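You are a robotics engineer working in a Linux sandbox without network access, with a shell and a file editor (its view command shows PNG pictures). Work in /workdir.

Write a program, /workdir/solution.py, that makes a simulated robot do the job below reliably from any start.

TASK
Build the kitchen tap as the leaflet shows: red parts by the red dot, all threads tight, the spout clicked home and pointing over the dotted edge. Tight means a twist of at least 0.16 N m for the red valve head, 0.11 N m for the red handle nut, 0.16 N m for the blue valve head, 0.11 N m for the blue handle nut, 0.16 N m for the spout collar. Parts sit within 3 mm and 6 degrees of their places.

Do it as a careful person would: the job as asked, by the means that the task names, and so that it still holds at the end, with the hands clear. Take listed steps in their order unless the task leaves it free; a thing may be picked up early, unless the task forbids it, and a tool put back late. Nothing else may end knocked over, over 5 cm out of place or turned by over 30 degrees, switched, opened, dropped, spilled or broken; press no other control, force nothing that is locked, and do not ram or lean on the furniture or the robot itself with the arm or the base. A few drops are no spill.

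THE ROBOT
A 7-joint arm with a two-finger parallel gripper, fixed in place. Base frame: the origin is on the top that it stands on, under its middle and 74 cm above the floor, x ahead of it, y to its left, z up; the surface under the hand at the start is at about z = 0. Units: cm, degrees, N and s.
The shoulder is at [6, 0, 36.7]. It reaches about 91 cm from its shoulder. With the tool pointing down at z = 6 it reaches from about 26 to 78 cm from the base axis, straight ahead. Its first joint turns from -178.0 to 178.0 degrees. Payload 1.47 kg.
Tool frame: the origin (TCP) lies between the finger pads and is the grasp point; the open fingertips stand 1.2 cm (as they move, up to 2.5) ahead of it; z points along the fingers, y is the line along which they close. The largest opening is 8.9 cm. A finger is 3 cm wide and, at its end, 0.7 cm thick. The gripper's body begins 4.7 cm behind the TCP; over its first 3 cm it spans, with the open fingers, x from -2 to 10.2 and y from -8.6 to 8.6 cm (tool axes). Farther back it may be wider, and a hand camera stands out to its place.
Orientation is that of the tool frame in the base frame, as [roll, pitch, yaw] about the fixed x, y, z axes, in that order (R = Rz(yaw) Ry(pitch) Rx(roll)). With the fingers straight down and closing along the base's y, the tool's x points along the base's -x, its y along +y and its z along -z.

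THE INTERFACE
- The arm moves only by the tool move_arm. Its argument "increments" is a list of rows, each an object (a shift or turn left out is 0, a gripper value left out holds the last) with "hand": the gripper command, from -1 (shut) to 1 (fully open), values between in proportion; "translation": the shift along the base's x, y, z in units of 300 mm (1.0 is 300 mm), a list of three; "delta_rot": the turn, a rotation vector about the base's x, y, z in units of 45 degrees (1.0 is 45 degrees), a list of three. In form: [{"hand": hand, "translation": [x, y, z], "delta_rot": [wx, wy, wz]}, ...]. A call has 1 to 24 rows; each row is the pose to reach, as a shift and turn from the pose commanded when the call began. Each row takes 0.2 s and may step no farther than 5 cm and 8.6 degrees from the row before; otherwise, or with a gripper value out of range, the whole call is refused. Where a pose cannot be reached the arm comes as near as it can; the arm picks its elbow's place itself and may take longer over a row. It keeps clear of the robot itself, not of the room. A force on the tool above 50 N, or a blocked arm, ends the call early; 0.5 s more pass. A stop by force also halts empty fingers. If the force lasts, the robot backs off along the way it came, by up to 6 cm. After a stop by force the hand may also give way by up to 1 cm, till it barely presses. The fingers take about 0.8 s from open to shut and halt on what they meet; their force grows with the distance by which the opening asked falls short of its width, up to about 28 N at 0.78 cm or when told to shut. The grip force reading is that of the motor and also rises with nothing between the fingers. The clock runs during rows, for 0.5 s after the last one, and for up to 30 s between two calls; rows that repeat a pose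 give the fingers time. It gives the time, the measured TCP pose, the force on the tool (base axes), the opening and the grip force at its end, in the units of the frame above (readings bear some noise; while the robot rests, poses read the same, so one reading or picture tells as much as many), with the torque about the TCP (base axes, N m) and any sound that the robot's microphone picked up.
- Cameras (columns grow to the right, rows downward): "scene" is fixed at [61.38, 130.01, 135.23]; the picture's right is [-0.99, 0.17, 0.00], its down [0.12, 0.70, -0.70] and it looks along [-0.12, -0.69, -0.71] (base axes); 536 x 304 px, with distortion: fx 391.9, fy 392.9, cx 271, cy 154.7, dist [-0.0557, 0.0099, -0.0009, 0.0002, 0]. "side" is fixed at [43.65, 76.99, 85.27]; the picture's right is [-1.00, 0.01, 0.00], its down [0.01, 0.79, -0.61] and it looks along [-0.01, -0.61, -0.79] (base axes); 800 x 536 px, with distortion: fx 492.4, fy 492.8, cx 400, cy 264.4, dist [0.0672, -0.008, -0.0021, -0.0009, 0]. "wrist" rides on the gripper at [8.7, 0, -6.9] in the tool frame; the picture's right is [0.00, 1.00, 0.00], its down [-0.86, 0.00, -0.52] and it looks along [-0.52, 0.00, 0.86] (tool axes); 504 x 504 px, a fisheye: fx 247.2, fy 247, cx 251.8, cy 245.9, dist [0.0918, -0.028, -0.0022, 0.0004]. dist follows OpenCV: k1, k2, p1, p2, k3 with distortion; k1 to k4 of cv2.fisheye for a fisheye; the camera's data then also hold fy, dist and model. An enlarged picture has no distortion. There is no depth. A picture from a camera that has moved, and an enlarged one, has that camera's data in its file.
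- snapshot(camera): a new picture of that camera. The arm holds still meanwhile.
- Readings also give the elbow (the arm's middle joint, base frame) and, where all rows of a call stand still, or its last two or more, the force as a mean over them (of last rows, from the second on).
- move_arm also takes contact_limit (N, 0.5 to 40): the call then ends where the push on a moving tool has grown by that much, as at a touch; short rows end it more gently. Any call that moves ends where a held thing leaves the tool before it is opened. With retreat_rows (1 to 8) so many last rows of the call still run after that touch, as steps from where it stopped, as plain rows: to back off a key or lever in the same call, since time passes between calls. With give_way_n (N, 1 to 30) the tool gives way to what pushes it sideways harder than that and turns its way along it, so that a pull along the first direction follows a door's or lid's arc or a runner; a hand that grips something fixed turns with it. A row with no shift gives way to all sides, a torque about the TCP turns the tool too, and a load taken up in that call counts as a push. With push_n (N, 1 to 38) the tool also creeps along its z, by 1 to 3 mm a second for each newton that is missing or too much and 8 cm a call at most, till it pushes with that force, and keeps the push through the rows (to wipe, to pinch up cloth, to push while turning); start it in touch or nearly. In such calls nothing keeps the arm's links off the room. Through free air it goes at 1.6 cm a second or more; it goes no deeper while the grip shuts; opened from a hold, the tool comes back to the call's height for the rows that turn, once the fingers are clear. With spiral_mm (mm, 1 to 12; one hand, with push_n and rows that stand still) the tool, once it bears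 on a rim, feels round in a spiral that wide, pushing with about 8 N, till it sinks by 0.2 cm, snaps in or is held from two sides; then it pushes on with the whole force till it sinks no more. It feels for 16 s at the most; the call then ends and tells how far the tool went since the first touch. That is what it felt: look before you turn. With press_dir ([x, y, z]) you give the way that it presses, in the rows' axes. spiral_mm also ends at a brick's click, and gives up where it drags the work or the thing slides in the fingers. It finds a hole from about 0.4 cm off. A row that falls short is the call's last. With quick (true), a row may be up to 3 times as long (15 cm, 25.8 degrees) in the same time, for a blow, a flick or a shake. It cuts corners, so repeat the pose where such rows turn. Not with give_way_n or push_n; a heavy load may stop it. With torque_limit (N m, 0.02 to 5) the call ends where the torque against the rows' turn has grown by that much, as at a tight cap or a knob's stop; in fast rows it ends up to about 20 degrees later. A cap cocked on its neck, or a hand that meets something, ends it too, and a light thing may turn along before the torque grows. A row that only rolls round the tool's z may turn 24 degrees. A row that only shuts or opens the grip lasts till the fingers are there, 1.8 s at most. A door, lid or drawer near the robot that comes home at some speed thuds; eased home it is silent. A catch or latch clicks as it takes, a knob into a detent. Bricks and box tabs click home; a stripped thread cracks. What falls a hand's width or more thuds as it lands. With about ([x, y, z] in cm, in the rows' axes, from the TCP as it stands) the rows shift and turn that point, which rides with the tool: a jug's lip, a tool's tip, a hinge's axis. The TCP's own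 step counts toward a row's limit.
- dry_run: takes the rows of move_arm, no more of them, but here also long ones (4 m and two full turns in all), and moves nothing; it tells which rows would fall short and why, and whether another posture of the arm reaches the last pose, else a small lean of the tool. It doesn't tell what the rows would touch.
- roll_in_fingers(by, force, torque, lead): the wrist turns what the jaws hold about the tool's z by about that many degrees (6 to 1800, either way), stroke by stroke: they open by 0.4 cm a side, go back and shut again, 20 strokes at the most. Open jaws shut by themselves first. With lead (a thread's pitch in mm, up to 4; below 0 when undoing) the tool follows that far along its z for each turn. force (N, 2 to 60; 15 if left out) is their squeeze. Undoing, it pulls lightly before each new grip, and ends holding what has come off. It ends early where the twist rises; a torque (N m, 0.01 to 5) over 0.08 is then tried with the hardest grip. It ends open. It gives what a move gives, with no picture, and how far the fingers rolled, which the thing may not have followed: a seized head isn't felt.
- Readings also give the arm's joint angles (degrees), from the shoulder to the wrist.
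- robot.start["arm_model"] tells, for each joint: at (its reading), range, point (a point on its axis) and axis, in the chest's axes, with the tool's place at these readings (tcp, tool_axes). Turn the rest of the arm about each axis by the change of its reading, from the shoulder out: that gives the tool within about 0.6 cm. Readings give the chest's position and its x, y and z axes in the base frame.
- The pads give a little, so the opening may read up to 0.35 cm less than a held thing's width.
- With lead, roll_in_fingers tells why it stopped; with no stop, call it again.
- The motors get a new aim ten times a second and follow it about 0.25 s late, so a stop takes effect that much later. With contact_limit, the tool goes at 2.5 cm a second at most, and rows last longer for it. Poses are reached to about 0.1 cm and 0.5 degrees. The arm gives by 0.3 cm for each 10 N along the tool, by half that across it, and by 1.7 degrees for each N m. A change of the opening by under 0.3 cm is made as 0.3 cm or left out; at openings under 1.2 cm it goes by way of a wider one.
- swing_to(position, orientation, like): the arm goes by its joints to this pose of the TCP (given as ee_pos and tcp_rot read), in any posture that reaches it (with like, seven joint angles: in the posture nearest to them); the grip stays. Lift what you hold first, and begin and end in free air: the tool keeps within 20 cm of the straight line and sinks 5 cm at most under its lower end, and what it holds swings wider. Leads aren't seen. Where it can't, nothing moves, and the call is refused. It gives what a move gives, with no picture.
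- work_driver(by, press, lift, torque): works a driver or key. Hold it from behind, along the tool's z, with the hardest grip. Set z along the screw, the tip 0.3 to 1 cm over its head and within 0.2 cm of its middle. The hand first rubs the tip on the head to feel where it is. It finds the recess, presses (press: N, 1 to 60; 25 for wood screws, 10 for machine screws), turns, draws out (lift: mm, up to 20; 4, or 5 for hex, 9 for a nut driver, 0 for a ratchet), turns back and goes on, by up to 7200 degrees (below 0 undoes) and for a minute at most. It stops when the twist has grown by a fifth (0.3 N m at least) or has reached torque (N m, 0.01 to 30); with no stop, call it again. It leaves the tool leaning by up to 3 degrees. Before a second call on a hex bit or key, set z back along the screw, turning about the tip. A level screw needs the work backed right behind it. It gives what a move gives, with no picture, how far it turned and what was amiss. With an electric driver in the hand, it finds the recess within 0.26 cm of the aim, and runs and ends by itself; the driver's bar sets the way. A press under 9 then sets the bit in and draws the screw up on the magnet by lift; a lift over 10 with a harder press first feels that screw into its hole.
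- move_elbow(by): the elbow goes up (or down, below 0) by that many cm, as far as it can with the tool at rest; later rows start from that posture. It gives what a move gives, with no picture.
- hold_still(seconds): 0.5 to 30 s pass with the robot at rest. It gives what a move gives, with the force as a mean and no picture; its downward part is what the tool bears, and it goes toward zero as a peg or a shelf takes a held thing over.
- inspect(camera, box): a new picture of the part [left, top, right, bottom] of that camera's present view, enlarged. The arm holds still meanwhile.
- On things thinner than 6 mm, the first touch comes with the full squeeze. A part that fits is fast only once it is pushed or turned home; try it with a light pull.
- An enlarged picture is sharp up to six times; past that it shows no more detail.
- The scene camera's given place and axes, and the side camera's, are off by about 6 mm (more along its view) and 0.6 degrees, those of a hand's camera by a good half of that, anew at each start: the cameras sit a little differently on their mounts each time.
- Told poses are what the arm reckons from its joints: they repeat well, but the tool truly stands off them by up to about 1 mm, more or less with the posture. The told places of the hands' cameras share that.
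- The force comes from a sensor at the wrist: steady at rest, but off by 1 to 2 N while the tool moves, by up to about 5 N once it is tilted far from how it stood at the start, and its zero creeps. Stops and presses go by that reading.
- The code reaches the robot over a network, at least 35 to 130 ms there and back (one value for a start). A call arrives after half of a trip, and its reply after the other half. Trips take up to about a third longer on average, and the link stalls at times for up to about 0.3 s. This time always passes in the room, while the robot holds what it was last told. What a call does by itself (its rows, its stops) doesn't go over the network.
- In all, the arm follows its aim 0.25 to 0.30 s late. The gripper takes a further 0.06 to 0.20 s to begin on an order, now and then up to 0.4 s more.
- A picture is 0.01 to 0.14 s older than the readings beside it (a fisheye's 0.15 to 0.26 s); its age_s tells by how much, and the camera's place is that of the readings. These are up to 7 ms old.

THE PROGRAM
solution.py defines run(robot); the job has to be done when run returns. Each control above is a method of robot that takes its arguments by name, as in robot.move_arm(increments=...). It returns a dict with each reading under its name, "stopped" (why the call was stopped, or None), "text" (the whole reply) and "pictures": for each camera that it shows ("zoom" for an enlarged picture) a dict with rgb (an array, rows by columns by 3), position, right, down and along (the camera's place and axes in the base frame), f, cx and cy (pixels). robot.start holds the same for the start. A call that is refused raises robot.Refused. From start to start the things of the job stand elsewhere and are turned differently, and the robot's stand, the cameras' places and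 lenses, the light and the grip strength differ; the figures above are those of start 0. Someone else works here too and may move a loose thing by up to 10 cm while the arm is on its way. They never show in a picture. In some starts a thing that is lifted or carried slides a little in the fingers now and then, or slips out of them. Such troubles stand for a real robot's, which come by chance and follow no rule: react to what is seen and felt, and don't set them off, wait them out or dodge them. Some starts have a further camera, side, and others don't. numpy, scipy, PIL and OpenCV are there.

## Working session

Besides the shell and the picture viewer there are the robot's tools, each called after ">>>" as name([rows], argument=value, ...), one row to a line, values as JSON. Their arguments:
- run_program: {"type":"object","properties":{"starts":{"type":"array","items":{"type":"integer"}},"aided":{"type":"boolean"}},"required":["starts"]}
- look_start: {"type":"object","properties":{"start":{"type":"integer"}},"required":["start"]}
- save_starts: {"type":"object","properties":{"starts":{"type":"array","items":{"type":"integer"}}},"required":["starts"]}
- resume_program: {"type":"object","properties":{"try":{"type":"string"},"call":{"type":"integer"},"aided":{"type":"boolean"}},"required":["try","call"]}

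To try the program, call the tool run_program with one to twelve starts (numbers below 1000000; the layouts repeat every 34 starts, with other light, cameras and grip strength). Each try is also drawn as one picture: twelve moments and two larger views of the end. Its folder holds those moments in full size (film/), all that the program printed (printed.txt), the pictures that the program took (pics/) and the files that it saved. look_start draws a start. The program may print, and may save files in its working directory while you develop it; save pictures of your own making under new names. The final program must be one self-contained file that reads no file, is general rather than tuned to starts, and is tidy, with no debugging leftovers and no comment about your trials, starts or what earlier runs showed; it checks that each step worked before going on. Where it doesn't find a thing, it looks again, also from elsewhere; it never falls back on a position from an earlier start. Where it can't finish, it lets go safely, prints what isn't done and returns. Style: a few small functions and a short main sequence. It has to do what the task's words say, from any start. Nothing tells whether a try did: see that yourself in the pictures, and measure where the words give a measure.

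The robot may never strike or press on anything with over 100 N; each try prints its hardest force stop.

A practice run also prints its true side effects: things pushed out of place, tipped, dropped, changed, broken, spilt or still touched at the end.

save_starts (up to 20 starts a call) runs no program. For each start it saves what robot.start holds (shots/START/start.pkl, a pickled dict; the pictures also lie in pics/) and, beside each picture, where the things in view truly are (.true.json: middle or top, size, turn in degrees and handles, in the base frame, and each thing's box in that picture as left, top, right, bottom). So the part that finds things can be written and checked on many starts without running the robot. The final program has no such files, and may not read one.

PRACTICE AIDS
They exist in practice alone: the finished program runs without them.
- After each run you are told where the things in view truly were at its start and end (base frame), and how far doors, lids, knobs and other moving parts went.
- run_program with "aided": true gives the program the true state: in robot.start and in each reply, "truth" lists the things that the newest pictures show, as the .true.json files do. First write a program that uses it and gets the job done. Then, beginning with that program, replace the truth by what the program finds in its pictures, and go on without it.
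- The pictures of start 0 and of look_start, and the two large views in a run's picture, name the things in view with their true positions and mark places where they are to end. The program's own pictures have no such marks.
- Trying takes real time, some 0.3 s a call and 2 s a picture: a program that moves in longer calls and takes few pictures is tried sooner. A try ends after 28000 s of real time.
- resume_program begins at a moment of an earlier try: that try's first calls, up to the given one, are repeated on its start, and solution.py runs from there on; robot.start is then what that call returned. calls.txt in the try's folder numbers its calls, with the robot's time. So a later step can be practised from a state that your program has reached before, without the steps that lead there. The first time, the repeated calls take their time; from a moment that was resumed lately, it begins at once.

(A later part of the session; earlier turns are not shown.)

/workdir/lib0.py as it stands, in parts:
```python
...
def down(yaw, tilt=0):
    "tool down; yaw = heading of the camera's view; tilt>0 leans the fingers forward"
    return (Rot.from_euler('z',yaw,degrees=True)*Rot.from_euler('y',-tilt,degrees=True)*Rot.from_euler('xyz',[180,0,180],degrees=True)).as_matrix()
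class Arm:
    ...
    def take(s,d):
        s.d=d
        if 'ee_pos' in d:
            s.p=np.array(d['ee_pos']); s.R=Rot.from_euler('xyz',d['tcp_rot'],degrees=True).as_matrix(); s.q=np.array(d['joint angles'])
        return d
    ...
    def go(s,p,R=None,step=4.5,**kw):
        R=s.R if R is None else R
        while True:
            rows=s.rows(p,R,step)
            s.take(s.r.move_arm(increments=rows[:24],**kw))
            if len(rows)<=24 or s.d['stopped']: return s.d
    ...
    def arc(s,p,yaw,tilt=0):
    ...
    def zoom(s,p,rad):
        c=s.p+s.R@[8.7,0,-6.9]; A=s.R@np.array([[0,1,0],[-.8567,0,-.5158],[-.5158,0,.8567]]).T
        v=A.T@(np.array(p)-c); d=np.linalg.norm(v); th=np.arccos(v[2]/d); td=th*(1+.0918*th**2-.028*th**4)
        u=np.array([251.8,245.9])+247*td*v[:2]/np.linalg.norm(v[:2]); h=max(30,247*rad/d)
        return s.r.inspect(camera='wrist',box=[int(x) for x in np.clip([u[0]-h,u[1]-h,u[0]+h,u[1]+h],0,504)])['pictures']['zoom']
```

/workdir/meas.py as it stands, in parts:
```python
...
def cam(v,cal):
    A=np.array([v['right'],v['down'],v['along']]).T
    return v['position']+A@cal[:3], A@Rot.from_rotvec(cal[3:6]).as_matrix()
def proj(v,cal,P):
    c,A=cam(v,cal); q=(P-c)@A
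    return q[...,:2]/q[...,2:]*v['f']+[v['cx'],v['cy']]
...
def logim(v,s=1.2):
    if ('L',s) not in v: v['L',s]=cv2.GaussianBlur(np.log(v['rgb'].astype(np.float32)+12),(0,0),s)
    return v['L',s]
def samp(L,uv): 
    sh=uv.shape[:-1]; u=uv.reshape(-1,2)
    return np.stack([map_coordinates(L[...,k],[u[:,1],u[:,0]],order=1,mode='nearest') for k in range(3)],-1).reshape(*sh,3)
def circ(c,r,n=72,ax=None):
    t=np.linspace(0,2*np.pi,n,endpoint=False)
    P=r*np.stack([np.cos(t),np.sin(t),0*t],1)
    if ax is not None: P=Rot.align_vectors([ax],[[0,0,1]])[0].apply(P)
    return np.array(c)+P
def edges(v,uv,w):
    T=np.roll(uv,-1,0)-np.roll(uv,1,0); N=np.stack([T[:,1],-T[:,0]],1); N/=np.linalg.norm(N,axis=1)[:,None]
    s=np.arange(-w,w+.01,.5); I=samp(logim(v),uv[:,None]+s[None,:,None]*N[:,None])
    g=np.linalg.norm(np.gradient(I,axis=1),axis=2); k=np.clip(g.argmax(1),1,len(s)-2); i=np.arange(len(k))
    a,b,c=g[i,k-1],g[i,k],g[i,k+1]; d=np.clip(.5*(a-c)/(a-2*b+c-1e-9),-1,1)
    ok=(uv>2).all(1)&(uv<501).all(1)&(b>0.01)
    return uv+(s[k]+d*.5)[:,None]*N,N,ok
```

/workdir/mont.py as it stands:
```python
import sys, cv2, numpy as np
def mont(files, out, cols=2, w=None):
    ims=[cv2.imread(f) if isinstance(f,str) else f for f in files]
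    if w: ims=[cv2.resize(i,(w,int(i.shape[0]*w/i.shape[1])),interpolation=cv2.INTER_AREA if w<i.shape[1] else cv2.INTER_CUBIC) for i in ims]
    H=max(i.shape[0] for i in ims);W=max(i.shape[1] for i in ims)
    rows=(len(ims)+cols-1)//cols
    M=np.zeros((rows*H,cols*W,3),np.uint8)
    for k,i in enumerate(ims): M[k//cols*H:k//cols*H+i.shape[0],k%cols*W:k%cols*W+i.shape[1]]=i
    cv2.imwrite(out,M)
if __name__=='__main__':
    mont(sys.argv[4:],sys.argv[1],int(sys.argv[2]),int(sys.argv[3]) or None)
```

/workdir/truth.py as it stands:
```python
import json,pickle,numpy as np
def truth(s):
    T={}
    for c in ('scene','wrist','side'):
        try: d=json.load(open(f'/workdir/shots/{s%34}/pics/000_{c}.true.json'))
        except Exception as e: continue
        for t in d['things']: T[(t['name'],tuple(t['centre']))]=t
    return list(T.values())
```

View /tmp/m.png

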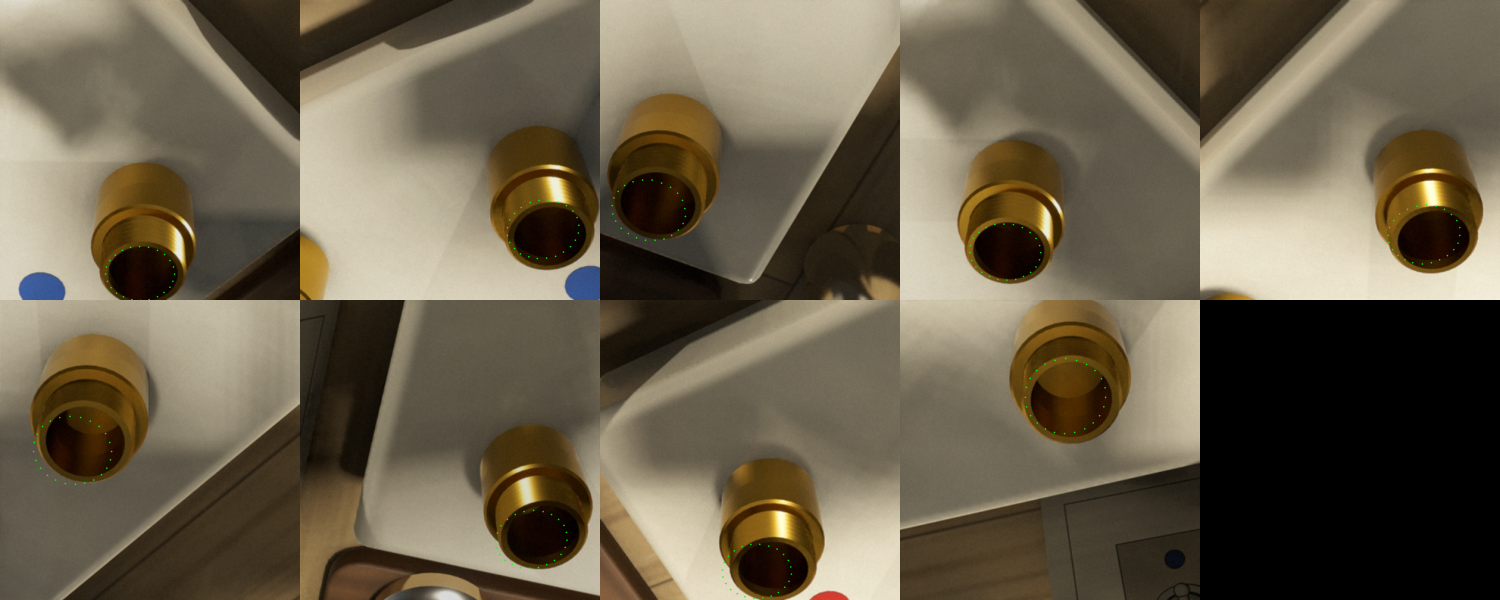

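```bash
cd /workdir; cat >> meas.py <<'E'
def lock(v,uv,rng=30,scales=(1,)):
    T=np.roll(uv,-1,0)-np.roll(uv,1,0); N=np.stack([T[:,1],-T[:,0]],1); N/=np.linalg.norm(N,axis=1)[:,None]
    L=logim(v,1.5); gy,gx=np.gradient(L,axis=(0,1)); best=None
    S=np.stack(np.meshgrid(np.arange(-rng,rng+1),np.arange(-rng,rng+1)),-1).reshape(-1,2)
    for s in scales:
        u=uv.mean(0)+(uv-uv.mean(0))*s
        I=np.clip(np.round(u[None]+S[:,None]).astype(int),0,503)
        g=np.linalg.norm(gx[I[...,1],I[...,0]]*N[:,0,None]+gy[I[...,1],I[...,0]]*N[:,1,None],axis=2)
        sc=(g/(g+.1)).mean(1); k=sc.argmax()
        if best is None or sc[k]>best[0]: best=(sc[k],u+S[k],s)
    return best
E
cat > /tmp/a.py <<'E'
import sys; sys.path.insert(0,'/workdir')
from meas import *
np.set_printoptions(precision=3,suppress=True,linewidth=190)
V=pickle.load(open('runs/005_start0/views.pkl','rb'))
cal=np.zeros(6)
items=[([0,1,3],[30.5,-15.13,8.1],.9),([4,5,6],[36.92,-8.75,8.1],.9),([7,8,9],[43.39,-2.05,8.1],.9),([16,17,18],[26.9,21.2,1.1],1.5),([28,29,30],[34,-25.3,5.5],1.15),([34,35,36],[16.8,-18.5,2.8],.48),([19,20,21],[47.2,23.1,2.3],1.25)]
obs=[];ims=[]
for j,(idx,c,r) in enumerate(items):
    for i in idx:
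        sc,u,s=lock(V[i],proj(V[i],cal,circ(c,r)),40,np.arange(.9,1.09,.02)); print(j,i,round(sc,2),round(s,2),end='|')
        obs.append((j,i,*edges(V[i],u,3)))
x=np.r_[cal,np.concatenate([np.r_[c,r] for _,c,r in items])]
for w in (3,3,2):
    def res(x,sep=False):
        r=[]
        for j,i,e,N,ok in obs:
            y=x[6+4*j:10+4*j]; r.append((((proj(V[i],x[:6],circ(y[:3],y[3]))-e)*N).sum(1))[ok])
        return r if sep else np.concatenate(r+[x[:3]/.2,x[3:6]/.004,[(x[6+4*4+2]-5.5)*100,(x[6+4*5+2]-2.8)*100,(x[6+4*3+2]-1.1)*100]])
    x=least_squares(res,x,loss='soft_l1',f_scale=.5).x
    print(w,x[:3],np.degrees(x[3:6]),np.array([np.median(abs(r)) for r in res(x,True)]).round(1))
    obs=[(j,i,*edges(V[i],proj(V[i],x[:6],circ(x[6+4*j:9+4*j],x[9+4*j])),w)) for j,i,*_ in obs]
print(x[6:].reshape(-1,4))
np.save('/workdir/cal0.npy',x)
E
python3 /tmp/a.py
```

```text
0 0 0.69 1.04|0 1 0.77 1.02|0 3 0.73 1.04|1 4 0.82 1.02|1 5 0.79 1.02|1 6 0.73 1.04|2 7 0.68 1.04|2 8 0.77 1.02|2 9 0.69 1.02|3 16 0.69 1.02|3 17 0.67 1.02|3 18 0.63 1.04|4 28 0.38 0.9|4 29 0.42 1.08|4 30 0.35 1.08|5 34 0.85 1.02|5 35 0.85 1.04|5 36 0.82 1.02|6 19 0.63 0.96|6 20 0.7 0.94|6 21 0.69 0.94|3 [ 0.166  0.191 -0.982] [ 0.212 -1.534  2.543] [ 0.3  0.2  0.3  0.2  0.1  0.2  0.3  0.3  0.1  0.3  0.2  0.4 13.2  2.4  1.5  0.4  0.5  0.6  1.3  1.2  1.4]
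3 [ 0.319  0.154 -1.198] [ 0.043 -2.023  3.38 ] [0.3 0.2 0.3 0.2 0.2 0.2 0.5 0.2 0.1 0.3 0.2 0.4 1.2 0.8 1.4 0.5 0.5 0.7 1.1 0.6 1.3]
2 [ 0.382  0.147 -1.172] [ 0.028 -2.229  3.716] [0.3 0.1 0.3 0.2 0.1 0.2 0.5 0.3 0.2 0.4 0.2 0.3 0.9 0.9 1.5 0.5 0.5 0.6 1.1 0.6 1.2]
[[ 30.521 -14.678   8.449   0.976]
 [ 36.954  -8.323   8.43    0.976]
 [ 43.415  -1.979   8.451   0.978]
 [ 26.84   21.281   1.097   1.625]
 [ 34.047 -25.224   5.624   1.353]
 [ 16.857 -18.502   2.797   0.52 ]
 [ 47.122  23.265   2.134   1.249]]
```

```bash
cd /workdir; sed -i 's/x\[:3\]\/.2,x\[3:6\]\/.004/x[:3]\/.05,x[3:6]\/.0001/; s/(\[28,29,30\],\[34,-25.3,5.5\],1.15)/([28,29,30],[34,-25.3,5.5],1.08)/; s/,(\[19,20,21\],\[47.2,23.1,2.3\],1.25)//; s/np.arange(.9,1.09,.02)/np.arange(.94,1.07,.02)/' /tmp/a.py; python3 /tmp/a.py | tail -8
cat > /tmp/b.py <<'E'
import sys; sys.path.insert(0,'/workdir')
from meas import *
V=pickle.load(open('runs/005_start0/views.pkl','rb'))
x=np.load('cal0.npy');cal=x[:6];C=x[6:].reshape(-1,4)
def side(v,c,ax,h0,h1,R,k=130):
    "picture resampled on the plane through the axis that faces the camera, with a cm grid"
    cp,_=cam(v,cal); ax=np.array(ax,float); e=np.cross(ax,cp-c); e/=np.linalg.norm(e)
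    hs=np.arange(h1,h0,-1/k); rs=np.arange(-R,R,1/k)
    P=c+hs[:,None,None]*ax+rs[None,:,None]*e
    u=proj(v,cal,P).astype(np.float32)
    im=cv2.remap(v['rgb'][...,::-1].copy(),u[...,0],u[...,1],cv2.INTER_CUBIC)
    im=(255*(im/255.)**.6).astype(np.uint8)
    for h in np.arange(np.ceil(h0*2)/2,h1,.5):
        for r in np.arange(-np.floor(R*2)/2,R,.5): cv2.circle(im,(int((r+R)*k),int((h1-h)*k)),2 if h%1==0 and r%1==0 else 1,(0,255,0),-1)
        if h%1==0: cv2.putText(im,'%g'%h,(2,int((h1-h)*k)+4),0,.5,(255,255,255),1)
    return im
if __name__=='__main__':
    ims=[side(V[5],np.r_[C[1,:2],0],[0,0,1],1.5,10.5,2,100)]
    for i in (10,11): 
        t=np.radians(98); ax=np.array([np.sin(t)*np.cos(np.radians(-82-0)),np.sin(t)*np.sin(np.radians(-82)),np.cos(t)])
        ims.append(side(V[i],np.array([35,4.5,1.3]),ax,-4.5,4.5,2.2,100))
    ims.append(side(V[29],np.r_[C[4,:2],0],[0,0,1],-2,7,2.6,100))
    mont(ims,'/tmp/m.png',4)
E
python3 /tmp/b.py
```

```text
3 [-0.315  0.216 -1.818] [ 0.001 -0.001 -0.   ] [0.4 0.1 0.3 0.3 0.3 0.2 0.6 0.2 0.1 0.6 0.3 0.4 1.8 1.3 1.2 0.5 0.5 0.8]
2 [-0.316  0.218 -1.833] [ 0.001 -0.001 -0.   ] [0.4 0.1 0.3 0.3 0.3 0.2 0.6 0.2 0.1 0.6 0.3 0.4 1.8 1.7 1.5 0.5 0.5 0.7]
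[[ 30.389 -14.866   8.626   1.005]
 [ 36.776  -8.421   8.605   1.005]
 [ 43.2    -1.989   8.625   1.007]
 [ 26.836  21.279   1.098   1.672]
 [ 34.121 -25.233   5.285   1.133]
 [ 16.857 -18.492   2.832   0.537]]
```

View /tmp/m.png

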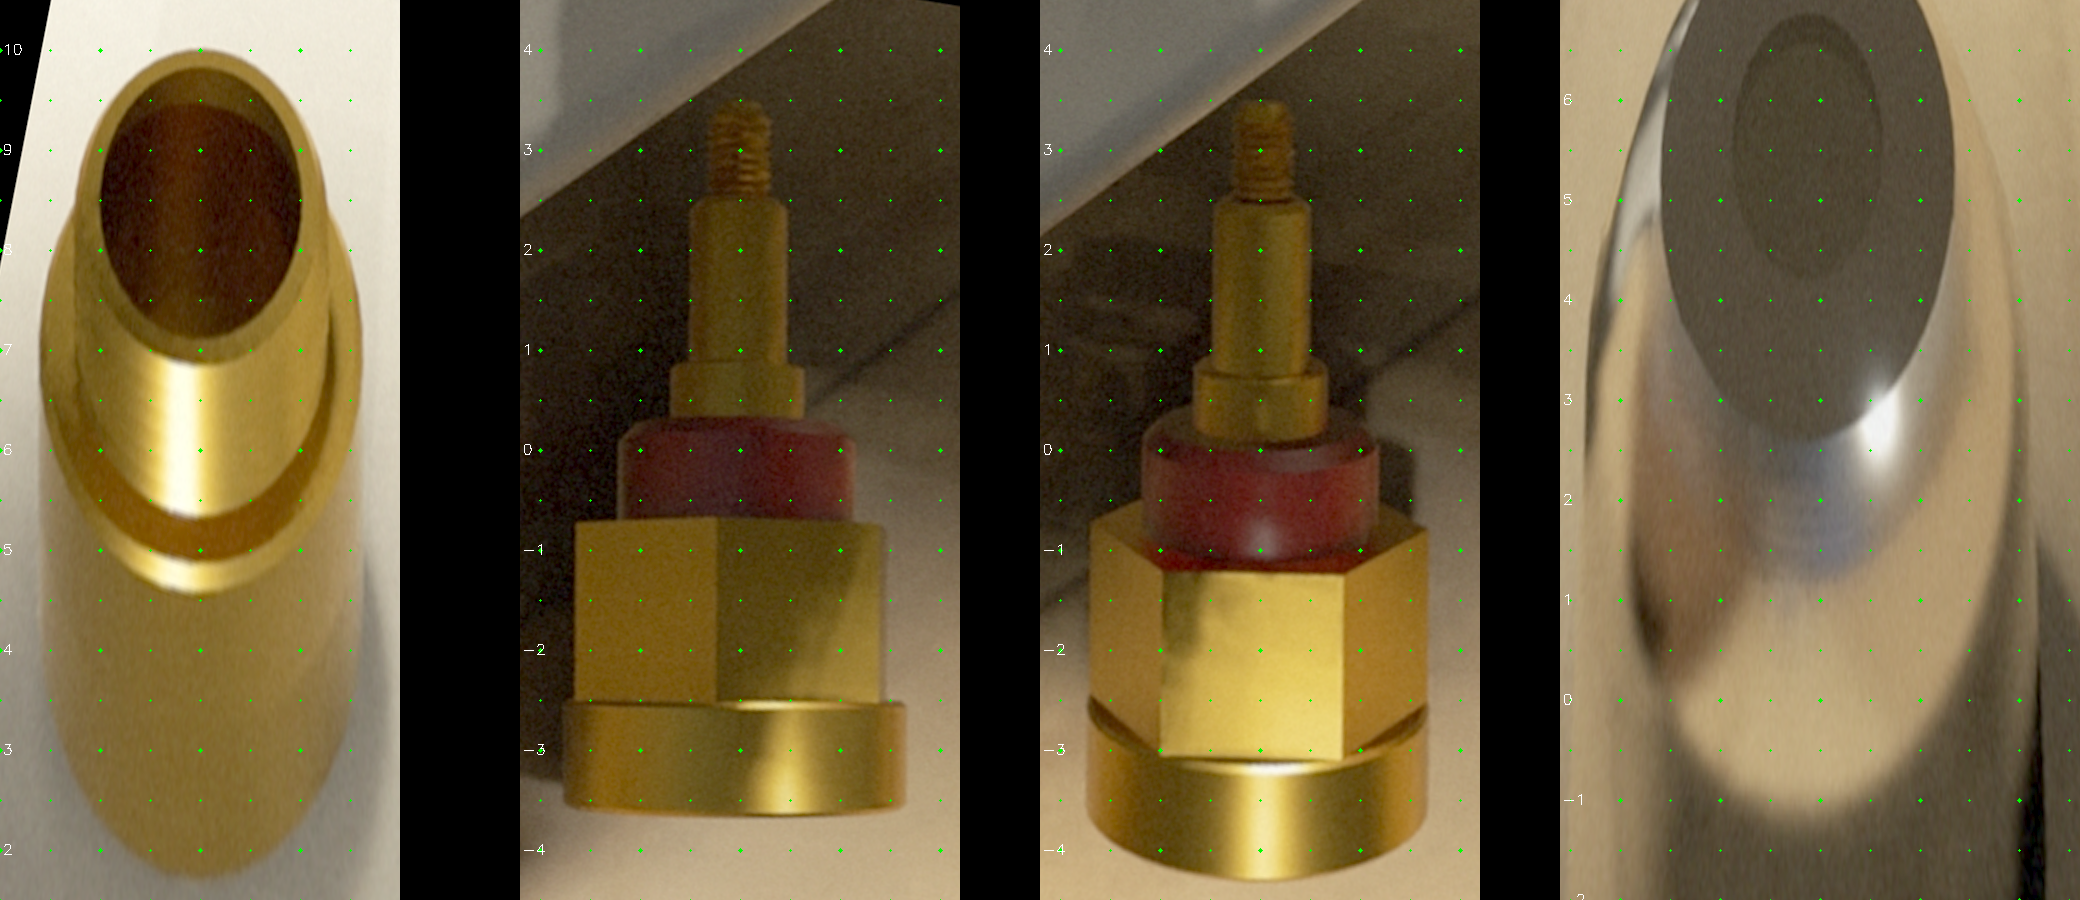

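```bash
cd /workdir
cat >> lib0.py <<'E'
    def fish(s,p):
        c=s.p+s.R@[8.7,0,-6.9]; A=s.R@np.array([[0,1,0],[-.8567,0,-.5158],[-.5158,0,.8567]]).T
        v=A.T@(np.array(p)-c); d=np.linalg.norm(v); th=np.arccos(v[2]/d); td=th*(1+.0918*th**2-.028*th**4)
        return np.array([251.8,245.9])+247*td*v[:2]/np.linalg.norm(v[:2]),d,np.degrees(np.arccos((c[2]-p[2])/d))
E
cat > solution.py <<'E'
import sys,os,time,pickle,re
sys.path.insert(0,'/workdir')
from lib0 import *
from truth import truth
def run(robot):
    s=int(re.search(r'start(\d+)',os.getcwd()).group(1)); T=truth(s)
    g=np.array([t['centre'][:2] for t in T if t['name']=='fibre gasket']); o=g.mean(0)
    b=np.array([t['centre'][:2] for t in T if t['name']=='blue handle nut'])[0]
    U=np.linalg.svd(g-o)[2][0]
    if U@(o-b)<0:U=-U
    W=np.array([-U[1],U[0]]); O=o-29.6*U-15.1*W
    at=lambda u,v,z: np.r_[O+u*U+v*W,z]
    a=Arm(robot); log=open('log.txt','w'); out=[]; t0=time.time()
    def keep(z,name):
        z.update(name=name,p=a.p,R=a.R,q=a.q); out.append(z)
    def natural(p): return np.degrees(np.arctan2(p[1],p[0]-6))+180
    a.go([a.p[0],a.p[1],38])
    us=[-44,-22,0,22,44]
    if np.linalg.norm(at(44,5,0)-a.p)<np.linalg.norm(at(-44,5,0)-a.p): us=us[::-1]
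    for u in us:
        p=at(u,3,38); d=p[:2]-[6,0]; r=np.linalg.norm(d); p[:2]=[6,0]+d/r*np.clip(r+2,30,60)
        a.arc(p,natural(p)); a.take(robot.hold_still(seconds=1))
        keep(robot.snapshot(camera='wrist')['pictures']['wrist'],'wide')
        for tu in (-42,-14,14,42):
            for tv in (-4,22):
                uv,d,ang=a.fish(at(tu,tv,0))
                if ang<48 and np.linalg.norm(uv-250)<235 and uv[1]<300:
                    keep(a.zoom(at(tu,tv,0),19),'tile')
        print(u,a.p,a.q,len(out),a.d['clock'],time.time()-t0,file=log,flush=True)
    hv=np.degrees(np.arctan2(W[1],W[0])); nat=natural(at(0,0,0))
    for rel,tilt,z in ((0,0,24),(-85,15,22),(85,-15,22),(0,0,15)):
        y=nat+rel; R=down(y,tilt); look=R@[-.35,0,.94]
        c=at(0,0,8)-look*(z-1); p=c-R@[8.7,0,-6.9]
        a.arc(p,y,tilt); a.take(robot.hold_still(seconds=1.5))
        keep(a.zoom(at(0,0,4),15),'body')
        for u in (-9,0,9): keep(a.zoom(at(u,0,7),4.5),'sock')
        print(rel,a.p,a.q,len(out),a.d['clock'],time.time()-t0,file=log,flush=True)
    pickle.dump(dict(views=out,O=O,U=U),open('views.pkl','wb'))
E
```

```text
(no output)
```

>>> run_program(starts=[0,4,11,14])

```text
start 0: the program ran to its end; ended at 49 s after 64 calls; force stops 0; side effects: none; picture: runs/006_start0/film.png
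truly, at the start (base frame, cm): chrome rosette middle [41.8, 43.0, 0.6], turned 83.0 degrees; fibre gasket middle [52.5, 28.4, 2.2], turned -135.0 degrees; chrome rosette middle [26.9, 21.2, 0.6], turned 96.0 degrees; fibre gasket middle [47.2, 23.1, 2.2], turned -135.0 degrees; chrome rosette middle [50.9, 4.5, 1.8], turned 82.0 degrees; fibre gasket middle [41.9, 17.8, 2.2], turned -135.0 degrees; valve plunger middle [53.5, 12.5, 3.1], turned -144.0 degrees; chrome shroud middle [34.0, -25.3, 2.8], turned -157.0 degrees; cross handle middle [16.8, -18.5, 2.0], turned -135.0 degrees; valve plunger middle [51.9, 20.2, 3.1], turned -166.0 degrees; chrome shroud middle [10.2, -43.6, 3.3], turned 42.0 degrees; cross handle middle [10.5, -24.9, 2.0], turned -135.0 degrees; red valve head middle [35.0, 4.5, 1.3], turned -82.0 degrees; red handle nut middle [28.6, -2.1, 0.8], turned -2.0 degrees; blue valve head middle [43.6, 12.4, 2.3], turned 52.0 degrees; blue handle nut middle [6.4, -18.0, 2.0], turned -135.0 degrees
truly, at the end (base frame, cm): chrome rosette middle [41.8, 43.0, 0.6], turned 83.0 degrees; fibre gasket middle [52.5, 28.4, 2.2], turned -135.0 degrees; chrome rosette middle [26.9, 21.2, 0.6], turned 96.0 degrees; fibre gasket middle [47.2, 23.1, 2.2], turned -135.0 degrees; chrome rosette middle [50.9, 4.5, 1.8], turned 82.0 degrees; fibre gasket middle [41.9, 17.8, 2.2], turned -135.0 degrees; valve plunger middle [53.5, 12.5, 3.1], turned -144.0 degrees; chrome shroud middle [34.0, -25.3, 2.8], turned -157.0 degrees; cross handle middle [16.8, -18.5, 2.0], turned -135.0 degrees; valve plunger middle [51.9, 20.2, 3.1], turned -166.0 degrees; chrome shroud middle [10.2, -43.6, 3.3], turned 42.0 degrees; cross handle middle [10.5, -24.9, 2.0], turned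 -135.0 degrees; red valve head middle [35.0, 4.5, 1.3], turned -82.0 degrees; red handle nut middle [28.6, -2.1, 0.8], turned -2.0 degrees; blue valve head middle [43.6, 12.4, 2.3], turned 52.0 degrees; spout collar middle [22.9, -36.2, 1.0], turned 36.0 degrees

start 4: the program ran to its end; ended at 55 s after 63 calls; force stops 0; side effects: none; picture: runs/006_start4/film.png
truly, at the start (base frame, cm): chrome rosette middle [16.2, 34.9, 1.3], turned -168.0 degrees; fibre gasket middle [17.0, 57.2, 2.2], turned -90.0 degrees; chrome rosette middle [7.0, 42.8, 0.6], turned 44.0 degrees; fibre gasket middle [17.0, 49.7, 2.2], turned -90.0 degrees; chrome rosette middle [7.0, 65.8, 0.6], turned -179.0 degrees; fibre gasket middle [17.0, 42.2, 2.2], turned -90.0 degrees; valve plunger middle [22.9, 50.9, 3.1], turned -118.0 degrees; chrome shroud middle [36.9, -4.1, 4.0], turned -89.0 degrees; cross handle middle [25.0, -1.2, 2.0], turned -90.0 degrees; valve plunger middle [25.0, 46.5, 3.1], turned -90.0 degrees; chrome shroud middle [37.4, -12.1, 4.0], turned -120.0 degrees; cross handle middle [25.0, -10.2, 2.0], turned -90.0 degrees; red valve head middle [32.7, 55.6, 2.3], turned -132.0 degrees; red handle nut middle [23.4, -26.3, 0.8], turned -46.0 degrees; blue valve head middle [25.0, 40.5, 4.5], turned -90.0 degrees; blue handle nut middle [17.3, -8.2, 2.0], turned -90.0 degrees
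truly, at the end (base frame, cm): chrome rosette middle [16.2, 34.9, 1.3], turned -168.0 degrees; fibre gasket middle [17.0, 57.2, 2.2], turned -90.0 degrees; chrome rosette middle [7.0, 42.8, 0.6], turned 44.0 degrees; fibre gasket middle [17.0, 49.7, 2.2], turned -90.0 degrees; chrome rosette middle [7.0, 65.8, 0.6], turned -179.0 degrees; fibre gasket middle [17.0, 42.2, 2.2], turned -90.0 degrees; valve plunger middle [22.9, 50.9, 3.1], turned -118.0 degrees; chrome shroud middle [36.9, -4.1, 4.0], turned -89.0 degrees; cross handle middle [25.0, -1.2, 2.0], turned -90.0 degrees; valve plunger middle [25.0, 46.5, 3.1], turned -90.0 degrees; chrome shroud middle [37.4, -12.1, 4.0], turned -120.0 degrees; cross handle middle [25.0, -10.2, 2.0], turned -90.0 degrees; red valve head middle [32.7, 55.6, 2.3], turned -132.0 degrees; red handle nut middle [23.4, -26.3, 0.8], turned -46.0 degrees; blue valve head middle [25.0, 40.5, 4.5], turned -90.0 degrees; blue handle nut middle [17.3, -8.2, 2.0], turned -90.0 degrees

start 11: the program ran to its end; ended at 55 s after 64 calls; force stops 0; side effects: none; picture: runs/006_start11/film.png
truly, at the start (base frame, cm): chrome rosette middle [32.3, 5.4, 1.8], turned -86.0 degrees; fibre gasket middle [17.0, 7.2, 2.2], turned -90.0 degrees; chrome rosette middle [35.9, 16.9, 0.6], turned -118.0 degrees; fibre gasket middle [17.0, -0.3, 2.2], turned -90.0 degrees; chrome rosette middle [11.8, -22.0, 0.6], turned -66.0 degrees; fibre gasket middle [17.0, -7.8, 2.2], turned -90.0 degrees; valve plunger middle [27.7, -4.6, 3.1], turned -21.0 degrees; chrome shroud middle [41.5, -63.1, 2.8], turned -123.0 degrees; cross handle middle [25.0, -51.2, 2.0], turned -90.0 degrees; valve plunger middle [23.7,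 -0.1, 3.1], turned 3.0 degrees; chrome shroud middle [40.4, -46.0, 2.1], turned 126.0 degrees; cross handle middle [25.0, -60.2, 2.0], turned -90.0 degrees; red valve head middle [22.6, 16.3, 1.3], turned 167.0 degrees; red handle nut middle [20.4, -76.6, 0.8], turned 5.0 degrees; blue valve head middle [25.0, -9.5, 4.5], turned -90.0 degrees; blue handle nut middle [17.3, -58.2, 2.0], turned -90.0 degrees
truly, at the end (base frame, cm): chrome rosette middle [32.3, 5.4, 1.8], turned -86.0 degrees; fibre gasket middle [17.0, 7.2, 2.2], turned -90.0 degrees; chrome rosette middle [35.9, 16.9, 0.6], turned -118.0 degrees; fibre gasket middle [17.0, -0.3, 2.2], turned -90.0 degrees; chrome rosette middle [11.8, -22.0, 0.6], turned -66.0 degrees; fibre gasket middle [17.0, -7.8, 2.2], turned -90.0 degrees; valve plunger middle [27.7, -4.6, 3.1], turned -21.0 degrees; chrome shroud middle [41.5, -63.1, 2.8], turned -123.0 degrees; cross handle middle [25.0, -51.2, 2.0], turned -90.0 degrees; valve plunger middle [23.7, -0.1, 3.1], turned 3.0 degrees; chrome shroud middle [40.4, -46.0, 2.1], turned 126.0 degrees; cross handle middle [25.0, -60.2, 2.0], turned -90.0 degrees; red valve head middle [22.6, 16.3, 1.3], turned 167.0 degrees; red handle nut middle [20.4, -76.6, 0.8], turned 5.0 degrees; blue valve head middle [25.0, -9.5, 4.5], turned -90.0 degrees; blue handle nut middle [17.3, -58.2, 2.0], turned -90.0 degrees

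start 14: the program ran to its end; ended at 52 s after 64 calls; force stops 0; side effects: none; picture: runs/006_start14/film.png
truly, at the start (base frame, cm): chrome rosette middle [68.8, 19.0, 0.6], turned -176.0 degrees; fibre gasket middle [48.9, 24.9, 2.2], turned -135.0 degrees; chrome rosette middle [28.5, 16.2, 0.6], turned 156.0 degrees; fibre gasket middle [43.6, 19.6, 2.2], turned -135.0 degrees; chrome rosette middle [27.0, 1.0, 0.6], turned 120.0 degrees; fibre gasket middle [38.3, 14.3, 2.2], turned -135.0 degrees; valve plunger middle [49.7, 16.9, 3.1], turned -51.0 degrees; chrome shroud middle [22.2, -37.0, 2.8], turned 166.0 degrees; cross handle middle [13.3, -22.1, 2.0], turned -135.0 degrees; valve plunger middle [47.0, 15.1, 3.1], turned -59.0 degrees; chrome shroud middle [2.1, -46.7, 2.8], turned -147.0 degrees; cross handle middle [6.9, -28.4, 2.0], turned -135.0 degrees; red valve head middle [59.2, 28.4, 1.3], turned 35.0 degrees; red handle nut middle [-2.9, -37.8, 1.3], turned -174.0 degrees; blue valve head middle [40.5, 7.3, 2.3], turned -77.0 degrees; blue handle nut middle [2.9, -21.6, 2.0], turned -135.0 degrees
truly, at the end (base frame, cm): chrome rosette middle [68.8, 19.0, 0.6], turned -176.0 degrees; fibre gasket middle [48.9, 24.9, 2.2], turned -135.0 degrees; chrome rosette middle [28.5, 16.2, 0.6], turned 156.0 degrees; fibre gasket middle [43.6, 19.6, 2.2], turned -135.0 degrees; chrome rosette middle [27.0, 1.0, 0.6], turned 120.0 degrees; fibre gasket middle [38.3, 14.3, 2.2], turned -135.0 degrees; valve plunger middle [49.7, 16.9, 3.1], turned -51.0 degrees; chrome shroud middle [22.2, -37.0, 2.8], turned 166.0 degrees; cross handle middle [13.3, -22.1, 2.0], turned -135.0 degrees; valve plunger middle [47.0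, 15.1, 3.1], turned -59.0 degrees; chrome shroud middle [2.1, -46.7, 2.8], turned -147.0 degrees; cross handle middle [6.9, -28.4, 2.0], turned -135.0 degrees; red valve head middle [59.2, 28.4, 1.3], turned 35.0 degrees; red handle nut middle [-2.9, -37.8, 1.3], turned -174.0 degrees; blue valve head middle [40.5, 7.3, 2.3], turned -77.0 degrees; spout collar middle [13.0, -32.5, 2.2], turned 122.0 degrees
```

```bash
cd /workdir; ls -d runs/*; tail -qn1 runs/*/log.txt | cut -c1-150; ls -l --time-style=full-iso runs/*/views.pkl
```

```text
runs/003_start0
runs/004_start0
runs/005_start0
runs/006_start0
runs/006_start11
runs/006_start14
runs/006_start4
spout [ -5.01 -30.02  36.  ] [-91.  -32.2 -15.9 139.7  -8.7  71.7 118.3]
0 [33.33 -7.46 14.26] [-17.9 -12.2   2.9 166.5   1.9  25.8  -1.4] 44 48.2 84.07558465003967
0 [ 29.6  -27.    14.26] [-23.3   1.  -25.4 152.2   0.7  26.7  -0.6] 43 54.5 92.54290843009949
0 [ 29.94 -10.58  14.31] [ -0.7 -18.6 -28.5 170.2 -19.1  27.7  12.6] 43 51.3 90.60024857521057
0 [29.06 17.78 14.24] [ 56.9 -11.3 -21.4 164.8  -9.9  26.2   6.7] 43 54.2 84.6619303226471
-rw-r--r-- 1 agent agent 38894794 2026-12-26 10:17:25.713560932 +0000 runs/005_start0/views.pkl
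-rw-r--r-- 1 agent agent 33549940 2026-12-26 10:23:14.429545272 +0000 runs/006_start0/views.pkl
-rw-r--r-- 1 agent agent 32787507 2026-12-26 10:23:25.529544773 +0000 runs/006_start11/views.pkl
-rw-r--r-- 1 agent agent 32787507 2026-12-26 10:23:25.673544767 +0000 runs/006_start14/views.pkl
-rw-r--r-- 1 agent agent 32787498 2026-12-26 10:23:15.485545224 +0000 runs/006_start4/views.pkl
```

```bash
cd /workdir; df -h . | tail -1; cat > /tmp/a.py <<'E'
import sys; sys.path.insert(0,'/workdir')
from meas import *
np.set_printoptions(precision=3,suppress=True,linewidth=190)
for s in (0,4,11,14):
    D=pickle.load(open(f'runs/006_start{s}/views.pkl','rb')); V=[v for v in D['views'] if v['name']=='sock']
    cal=np.zeros(6); O,U=D['O'],D['U']
    if s==14: O=O+0
    C=[np.r_[O+U*u,8.0] for u in (-9.1,0,9.1)]
    obs=[]
    for i,v in enumerate(V):
        u0=proj(v,cal,circ(C[i%3],.92)); 
        sc,u,k=lock(v,u0,80,(1,)); sc,u,k=lock(v,u,3,np.arange(.94,1.07,.02))
        if sc>.5: obs.append((i%3,i,*edges(v,u,3)))
        print('%.2f/%.2f'%(sc,k),end=' ')
    x=np.r_[cal,np.concatenate([np.r_[c,.92] for c in C])]
    for w in (3,3,2):
        def res(x,sep=False):
            r=[]
            for j,i,e,N,ok in obs:
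                y=x[6+4*j:10+4*j]; r.append((((proj(V[i],x[:6],circ(y[:3],y[3]))-e)*N).sum(1))[ok])
            return r if sep else np.concatenate(r+[x[:3]/.2,x[3:6]/.004])
        x=least_squares(res,x,loss='cauchy',f_scale=1).x
        obs=[(j,i,*edges(V[i],proj(V[i],x[:6],circ(x[6+4*j:9+4*j],x[9+4*j])),w)) for j,i,*_ in obs]
    print('\n',s,x[:3],np.degrees(x[3:6]),np.array([np.median(abs(r)) for r in res(x,True)]).round(1))
    Y=x[6:].reshape(-1,4);print(Y.ravel(),np.linalg.norm(np.diff(Y[:,:3],axis=0),axis=1),O)
    np.save(f'cal{s}.npy',x)
E
python3 /tmp/a.py
```

```text
/dev/vda        252G  1.8G   80G   3% /
0.67/1.02 0.82/1.02 0.68/1.00 0.70/1.00 0.84/1.00 0.78/1.02 0.66/1.02 0.78/1.02 0.65/1.00 0.73/1.02 0.57/1.00 0.74/1.00 
 0 [-0.263  0.071 -0.25 ] [ 0.141 -0.131  0.102] [0.4 0.4 0.4 0.2 0.3 0.3 0.2 0.3 0.1 0.2 0.4 0.3]
[ 30.554 -14.881   8.216   0.935  36.917  -8.558   8.204   0.933  43.288  -2.211   8.168   0.934] [8.97  8.993] [36.947 -8.508]
0.75/1.06 0.59/0.94 0.60/0.94 0.57/1.06 0.61/1.06 0.53/0.96 0.58/1.06 0.64/1.02 0.57/1.06 0.65/1.06 0.43/1.00 0.51/1.06 
 4 [0.437 0.181 1.678] [ 0.079 -0.997  1.833] [0.1 1.7 1.9 0.5 1.8 1.7 0.2 1.5 1.9 0.7 1.1]
[31.899 11.226  7.933  0.915 32.523 20.107  8.006  0.89  32.756 28.386  8.113  0.82 ] [8.903 8.283] [32.1 20.1]
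0.63/1.02 0.68/1.02 0.69/1.04 0.77/1.02 0.78/1.02 0.76/1.02 0.73/1.02 0.56/0.96 0.68/1.02 0.74/1.02 0.63/1.02 0.68/1.02 
 11 [-0.182 -0.126 -0.103] [ 0.214 -0.17   0.337] [0.3 0.2 0.3 0.1 0.2 0.2 0.3 0.4 0.3 0.2 0.3 0.2]
[ 32.065 -39.007   8.202   0.938  32.119 -29.989   8.201   0.941  32.171 -20.974   8.196   0.942] [9.018 9.015] [ 32.1 -29.9]
0.70/1.04 0.76/1.04 0.79/1.04 0.66/1.04 0.80/1.04 0.74/1.04 0.73/1.04 0.75/1.04 0.66/1.04 0.74/1.04 0.61/1.02 0.75/1.06 
 14 [ 0.027  0.368 -0.063] [ 0.049 -0.186  0.612] [0.3 0.8 0.5 0.3 0.4 0.5 0.3 0.4 0.2 0.1 0.2 0.1]
[ 27.033 -18.484   8.29    0.94   33.464 -12.182   8.3     0.939  39.903  -5.862   8.255   0.94 ] [9.004 9.023] [ 33.347 -12.008]
```

```bash
cd /workdir; cat > /tmp/c.py <<'E'
import sys; sys.path.insert(0,'/workdir'); sys.path.insert(0,'/tmp')
from meas import *
from b import side,V,cal
from scipy.ndimage import maximum_filter
np.set_printoptions(precision=3,suppress=True,linewidth=190)
def centre(idx,c,r):
    obs=[(i,*edges(V[i],lock(V[i],proj(V[i],cal,circ(c,r)),15,np.arange(.94,1.07,.02))[1],3)) for i in idx]
    x=np.r_[c,r]
    for _ in range(2):
        x=least_squares(lambda x:np.concatenate([((proj(V[i],cal,circ(x[:3],x[3]))-e)*N).sum(1)[ok] for i,e,N,ok in obs]),x,loss='cauchy').x
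        obs=[(i,*edges(V[i],proj(V[i],cal,circ(x[:3],x[3])),2)) for i in idx]
    return x
def peaks(idx,c,hs,rs,part):
    M=np.zeros((len(hs),len(rs)))
    for i in idx:
        v=V[i]; L=logim(v,1.0); gy,gx=np.gradient(L,axis=(0,1)); cp,_=cam(v,cal); a0=np.arctan2(cp[1]-c[1],cp[0]-c[0])
        t=a0+np.radians(np.linspace(*part,48))
        D=np.stack([np.cos(t),np.sin(t),0*t],1)
        P=np.r_[c[:2],0]+hs[:,None,None,None]*np.array([0,0,1.])+rs[None,:,None,None]*D
        u=proj(v,cal,P); T=np.gradient(u,axis=2); N=T[...,::-1]*[1,-1]; N/=np.linalg.norm(N,axis=-1,keepdims=True)
        g=np.linalg.norm(samp(gx,u)*N[...,:1]+samp(gy,u)*N[...,1:],axis=-1); M+=(g/(g+.05)).mean(2)/len(idx)
    pk=np.argwhere((M==maximum_filter(M,7))); pk=sorted(pk,key=lambda k:-M[tuple(k)])[:9]
    return ' '.join('(r%.2f h%.2f s%.2f)'%(rs[j],hs[i],M[i,j]) for i,j in pk)
for name,idx,c,r,h0,h1,R in (('sock',[4,5,6],[36.92,-8.55,8.2],.935,3.5,8.6,1.8),('rosette',[16,17,18],[26.9,21.2,1.1],1.55,-.2,1.4,3),('shroud',[28,29,30],[34,-25.3,5.5],1.37,-.2,5.8,2.3),('handle',[34,35,36],[16.8,-18.5,2.8],.5,1,3,1.2),('gasket',[19,20,21],[47.2,23.1,2.3],1.2,1.8,2.5,1.7),('plunger',[22,23,24],[51.9,20.2,2.0],.85,1,5.2,1),('nut',[13,14,15],[28.6,-2.1,1.3],1.05,-.2,1.8,1.3)):
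    x=centre(idx,c,r); print(name,x)
    hs=np.arange(h0,h1,.02); rs=np.arange(.12,R,.02)
    print('  near',peaks(idx,x,hs,rs,(-80,80))); print('  far ',peaks(idx,x,hs,rs,(100,260)))
ims=[]
for i,c,yaw,t in ((10,[35,4.5,1.3],-82,98),(25,[43.6,12.4,2.3],52,106)):
    t=np.radians(t); ax=np.array([np.sin(t)*np.cos(np.radians(yaw)),np.sin(t)*np.sin(np.radians(yaw)),np.cos(t)])
    ims.append(side(V[i],np.array(c),ax,-4,4,2.2,110))
mont(ims,'/tmp/m.png',4)
E
python3 /tmp/c.py
```

```text
sock [36.917 -8.525  8.203  0.935]
  near (r0.94 h8.20 s0.88) (r1.48 h6.98 s0.83) (r1.18 h7.10 s0.82) (r1.50 h7.26 s0.75) (r1.10 h8.20 s0.72) (r1.46 h4.62 s0.70) (r0.24 h4.84 s0.64) (r0.12 h4.64 s0.63) (r0.34 h5.04 s0.62)
  far  (r0.94 h8.18 s0.90) (r1.14 h8.12 s0.88) (r0.78 h8.54 s0.73) (r1.42 h7.18 s0.62) (r0.12 h4.32 s0.59) (r1.00 h7.78 s0.57) (r1.52 h6.86 s0.57) (r0.18 h4.94 s0.56) (r0.12 h6.70 s0.55)
rosette [26.841 21.276  1.112  1.558]
  near (r1.56 h1.12 s0.82) (r2.80 h0.84 s0.75) (r2.82 h0.14 s0.60) (r2.80 h0.04 s0.59) (r2.90 h1.24 s0.57) (r1.22 h0.10 s0.48) (r2.54 h-0.12 s0.48) (r1.14 h-0.12 s0.47) (r2.10 h1.38 s0.46)
  far  (r1.56 h-0.00 s0.81) (r1.56 h1.10 s0.80) (r2.80 h0.82 s0.79) (r2.56 h0.98 s0.53) (r2.50 h1.10 s0.53) (r2.38 h1.38 s0.53) (r1.08 h1.04 s0.52) (r1.04 h1.12 s0.52) (r0.96 h1.28 s0.52)
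shroud [ 33.985 -25.231   5.496   1.342]
  near (r1.34 h5.48 s0.83) (r0.12 h2.84 s0.70) (r0.70 h5.52 s0.65) (r1.88 h3.94 s0.58) (r0.38 h3.38 s0.55) (r2.14 h-0.02 s0.54) (r0.48 h3.60 s0.53) (r2.00 h4.26 s0.52) (r1.70 h3.36 s0.52)
  far  (r1.34 h5.50 s0.79) (r0.70 h5.48 s0.78) (r1.70 h4.94 s0.71) (r0.12 h2.46 s0.63) (r0.74 h5.12 s0.55) (r0.32 h2.06 s0.47) (r1.92 h4.20 s0.46) (r0.12 h3.98 s0.45) (r1.98 h4.00 s0.45)
handle [ 16.851 -18.482   2.729   0.498]
  near (r0.52 h2.78 s0.93) (r0.12 h1.82 s0.86) (r1.04 h2.74 s0.84) (r0.32 h2.26 s0.81) (r0.94 h2.46 s0.80) (r0.36 h1.00 s0.65) (r0.74 h1.94 s0.61) (r0.12 h2.98 s0.57) (r0.12 h2.54 s0.57)
  far  (r0.48 h2.78 s0.92) (r1.08 h2.64 s0.79) (r0.98 h2.86 s0.76) (r0.12 h1.46 s0.74) (r0.34 h1.64 s0.65) (r0.22 h1.92 s0.60) (r0.12 h2.62 s0.59) (r0.12 h2.12 s0.57) (r0.20 h2.46 s0.57)
gasket [47.113 23.232  2.227  1.239]
  near (r1.24 h2.26 s0.76) (r1.50 h2.06 s0.68) (r1.48 h1.98 s0.68) (r0.64 h1.92 s0.40) (r0.68 h2.04 s0.40) (r0.78 h2.28 s0.39) (r0.82 h1.82 s0.38) (r0.74 h1.80 s0.38) (r0.90 h2.04 s0.37)
  far  (r1.26 h2.04 s0.71) (r1.20 h2.18 s0.70) (r1.14 h2.48 s0.67) (r1.50 h2.26 s0.66) (r0.64 h1.90 s0.40) (r0.30 h2.48 s0.40) (r0.56 h2.12 s0.37) (r0.72 h2.26 s0.36) (r0.76 h2.48 s0.36)
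plunger [51.863 20.368  2.066  0.862]
  near (r0.86 h2.06 s0.80) (r0.86 h1.68 s0.80) (r0.30 h4.86 s0.77) (r0.20 h5.00 s0.75) (r0.86 h1.26 s0.73) (r0.12 h4.48 s0.65) (r0.30 h2.10 s0.57) (r0.54 h1.26 s0.53) (r0.46 h1.06 s0.52)
  far  (r0.30 h4.88 s0.79) (r0.20 h4.98 s0.77) (r0.14 h5.18 s0.72) (r0.86 h2.08 s0.64) (r0.12 h4.42 s0.58) (r0.12 h4.10 s0.57) (r0.32 h3.72 s0.56) (r0.30 h4.08 s0.55) (r0.32 h2.42 s0.47)
nut [28.542 -2.056  1.096  1.132]
  near (r1.10 h0.96 s0.82) (r1.12 h1.04 s0.82) (r1.14 h0.08 s0.69) (r1.12 h-0.02 s0.69) (r1.04 h1.30 s0.63) (r0.82 h0.14 s0.60) (r0.78 h0.04 s0.60) (r0.84 h0.22 s0.60) (r0.70 h-0.18 s0.59)
  far  (r1.04 h1.32 s0.76) (r1.20 h0.64 s0.47) (r1.20 h0.42 s0.46) (r0.12 h0.28 s0.43) (r0.16 h0.18 s0.43) (r0.18 h0.10 s0.42) (r1.22 h0.02 s0.42) (r0.22 h-0.02 s0.41) (r1.22 h-0.20 s0.41)
```

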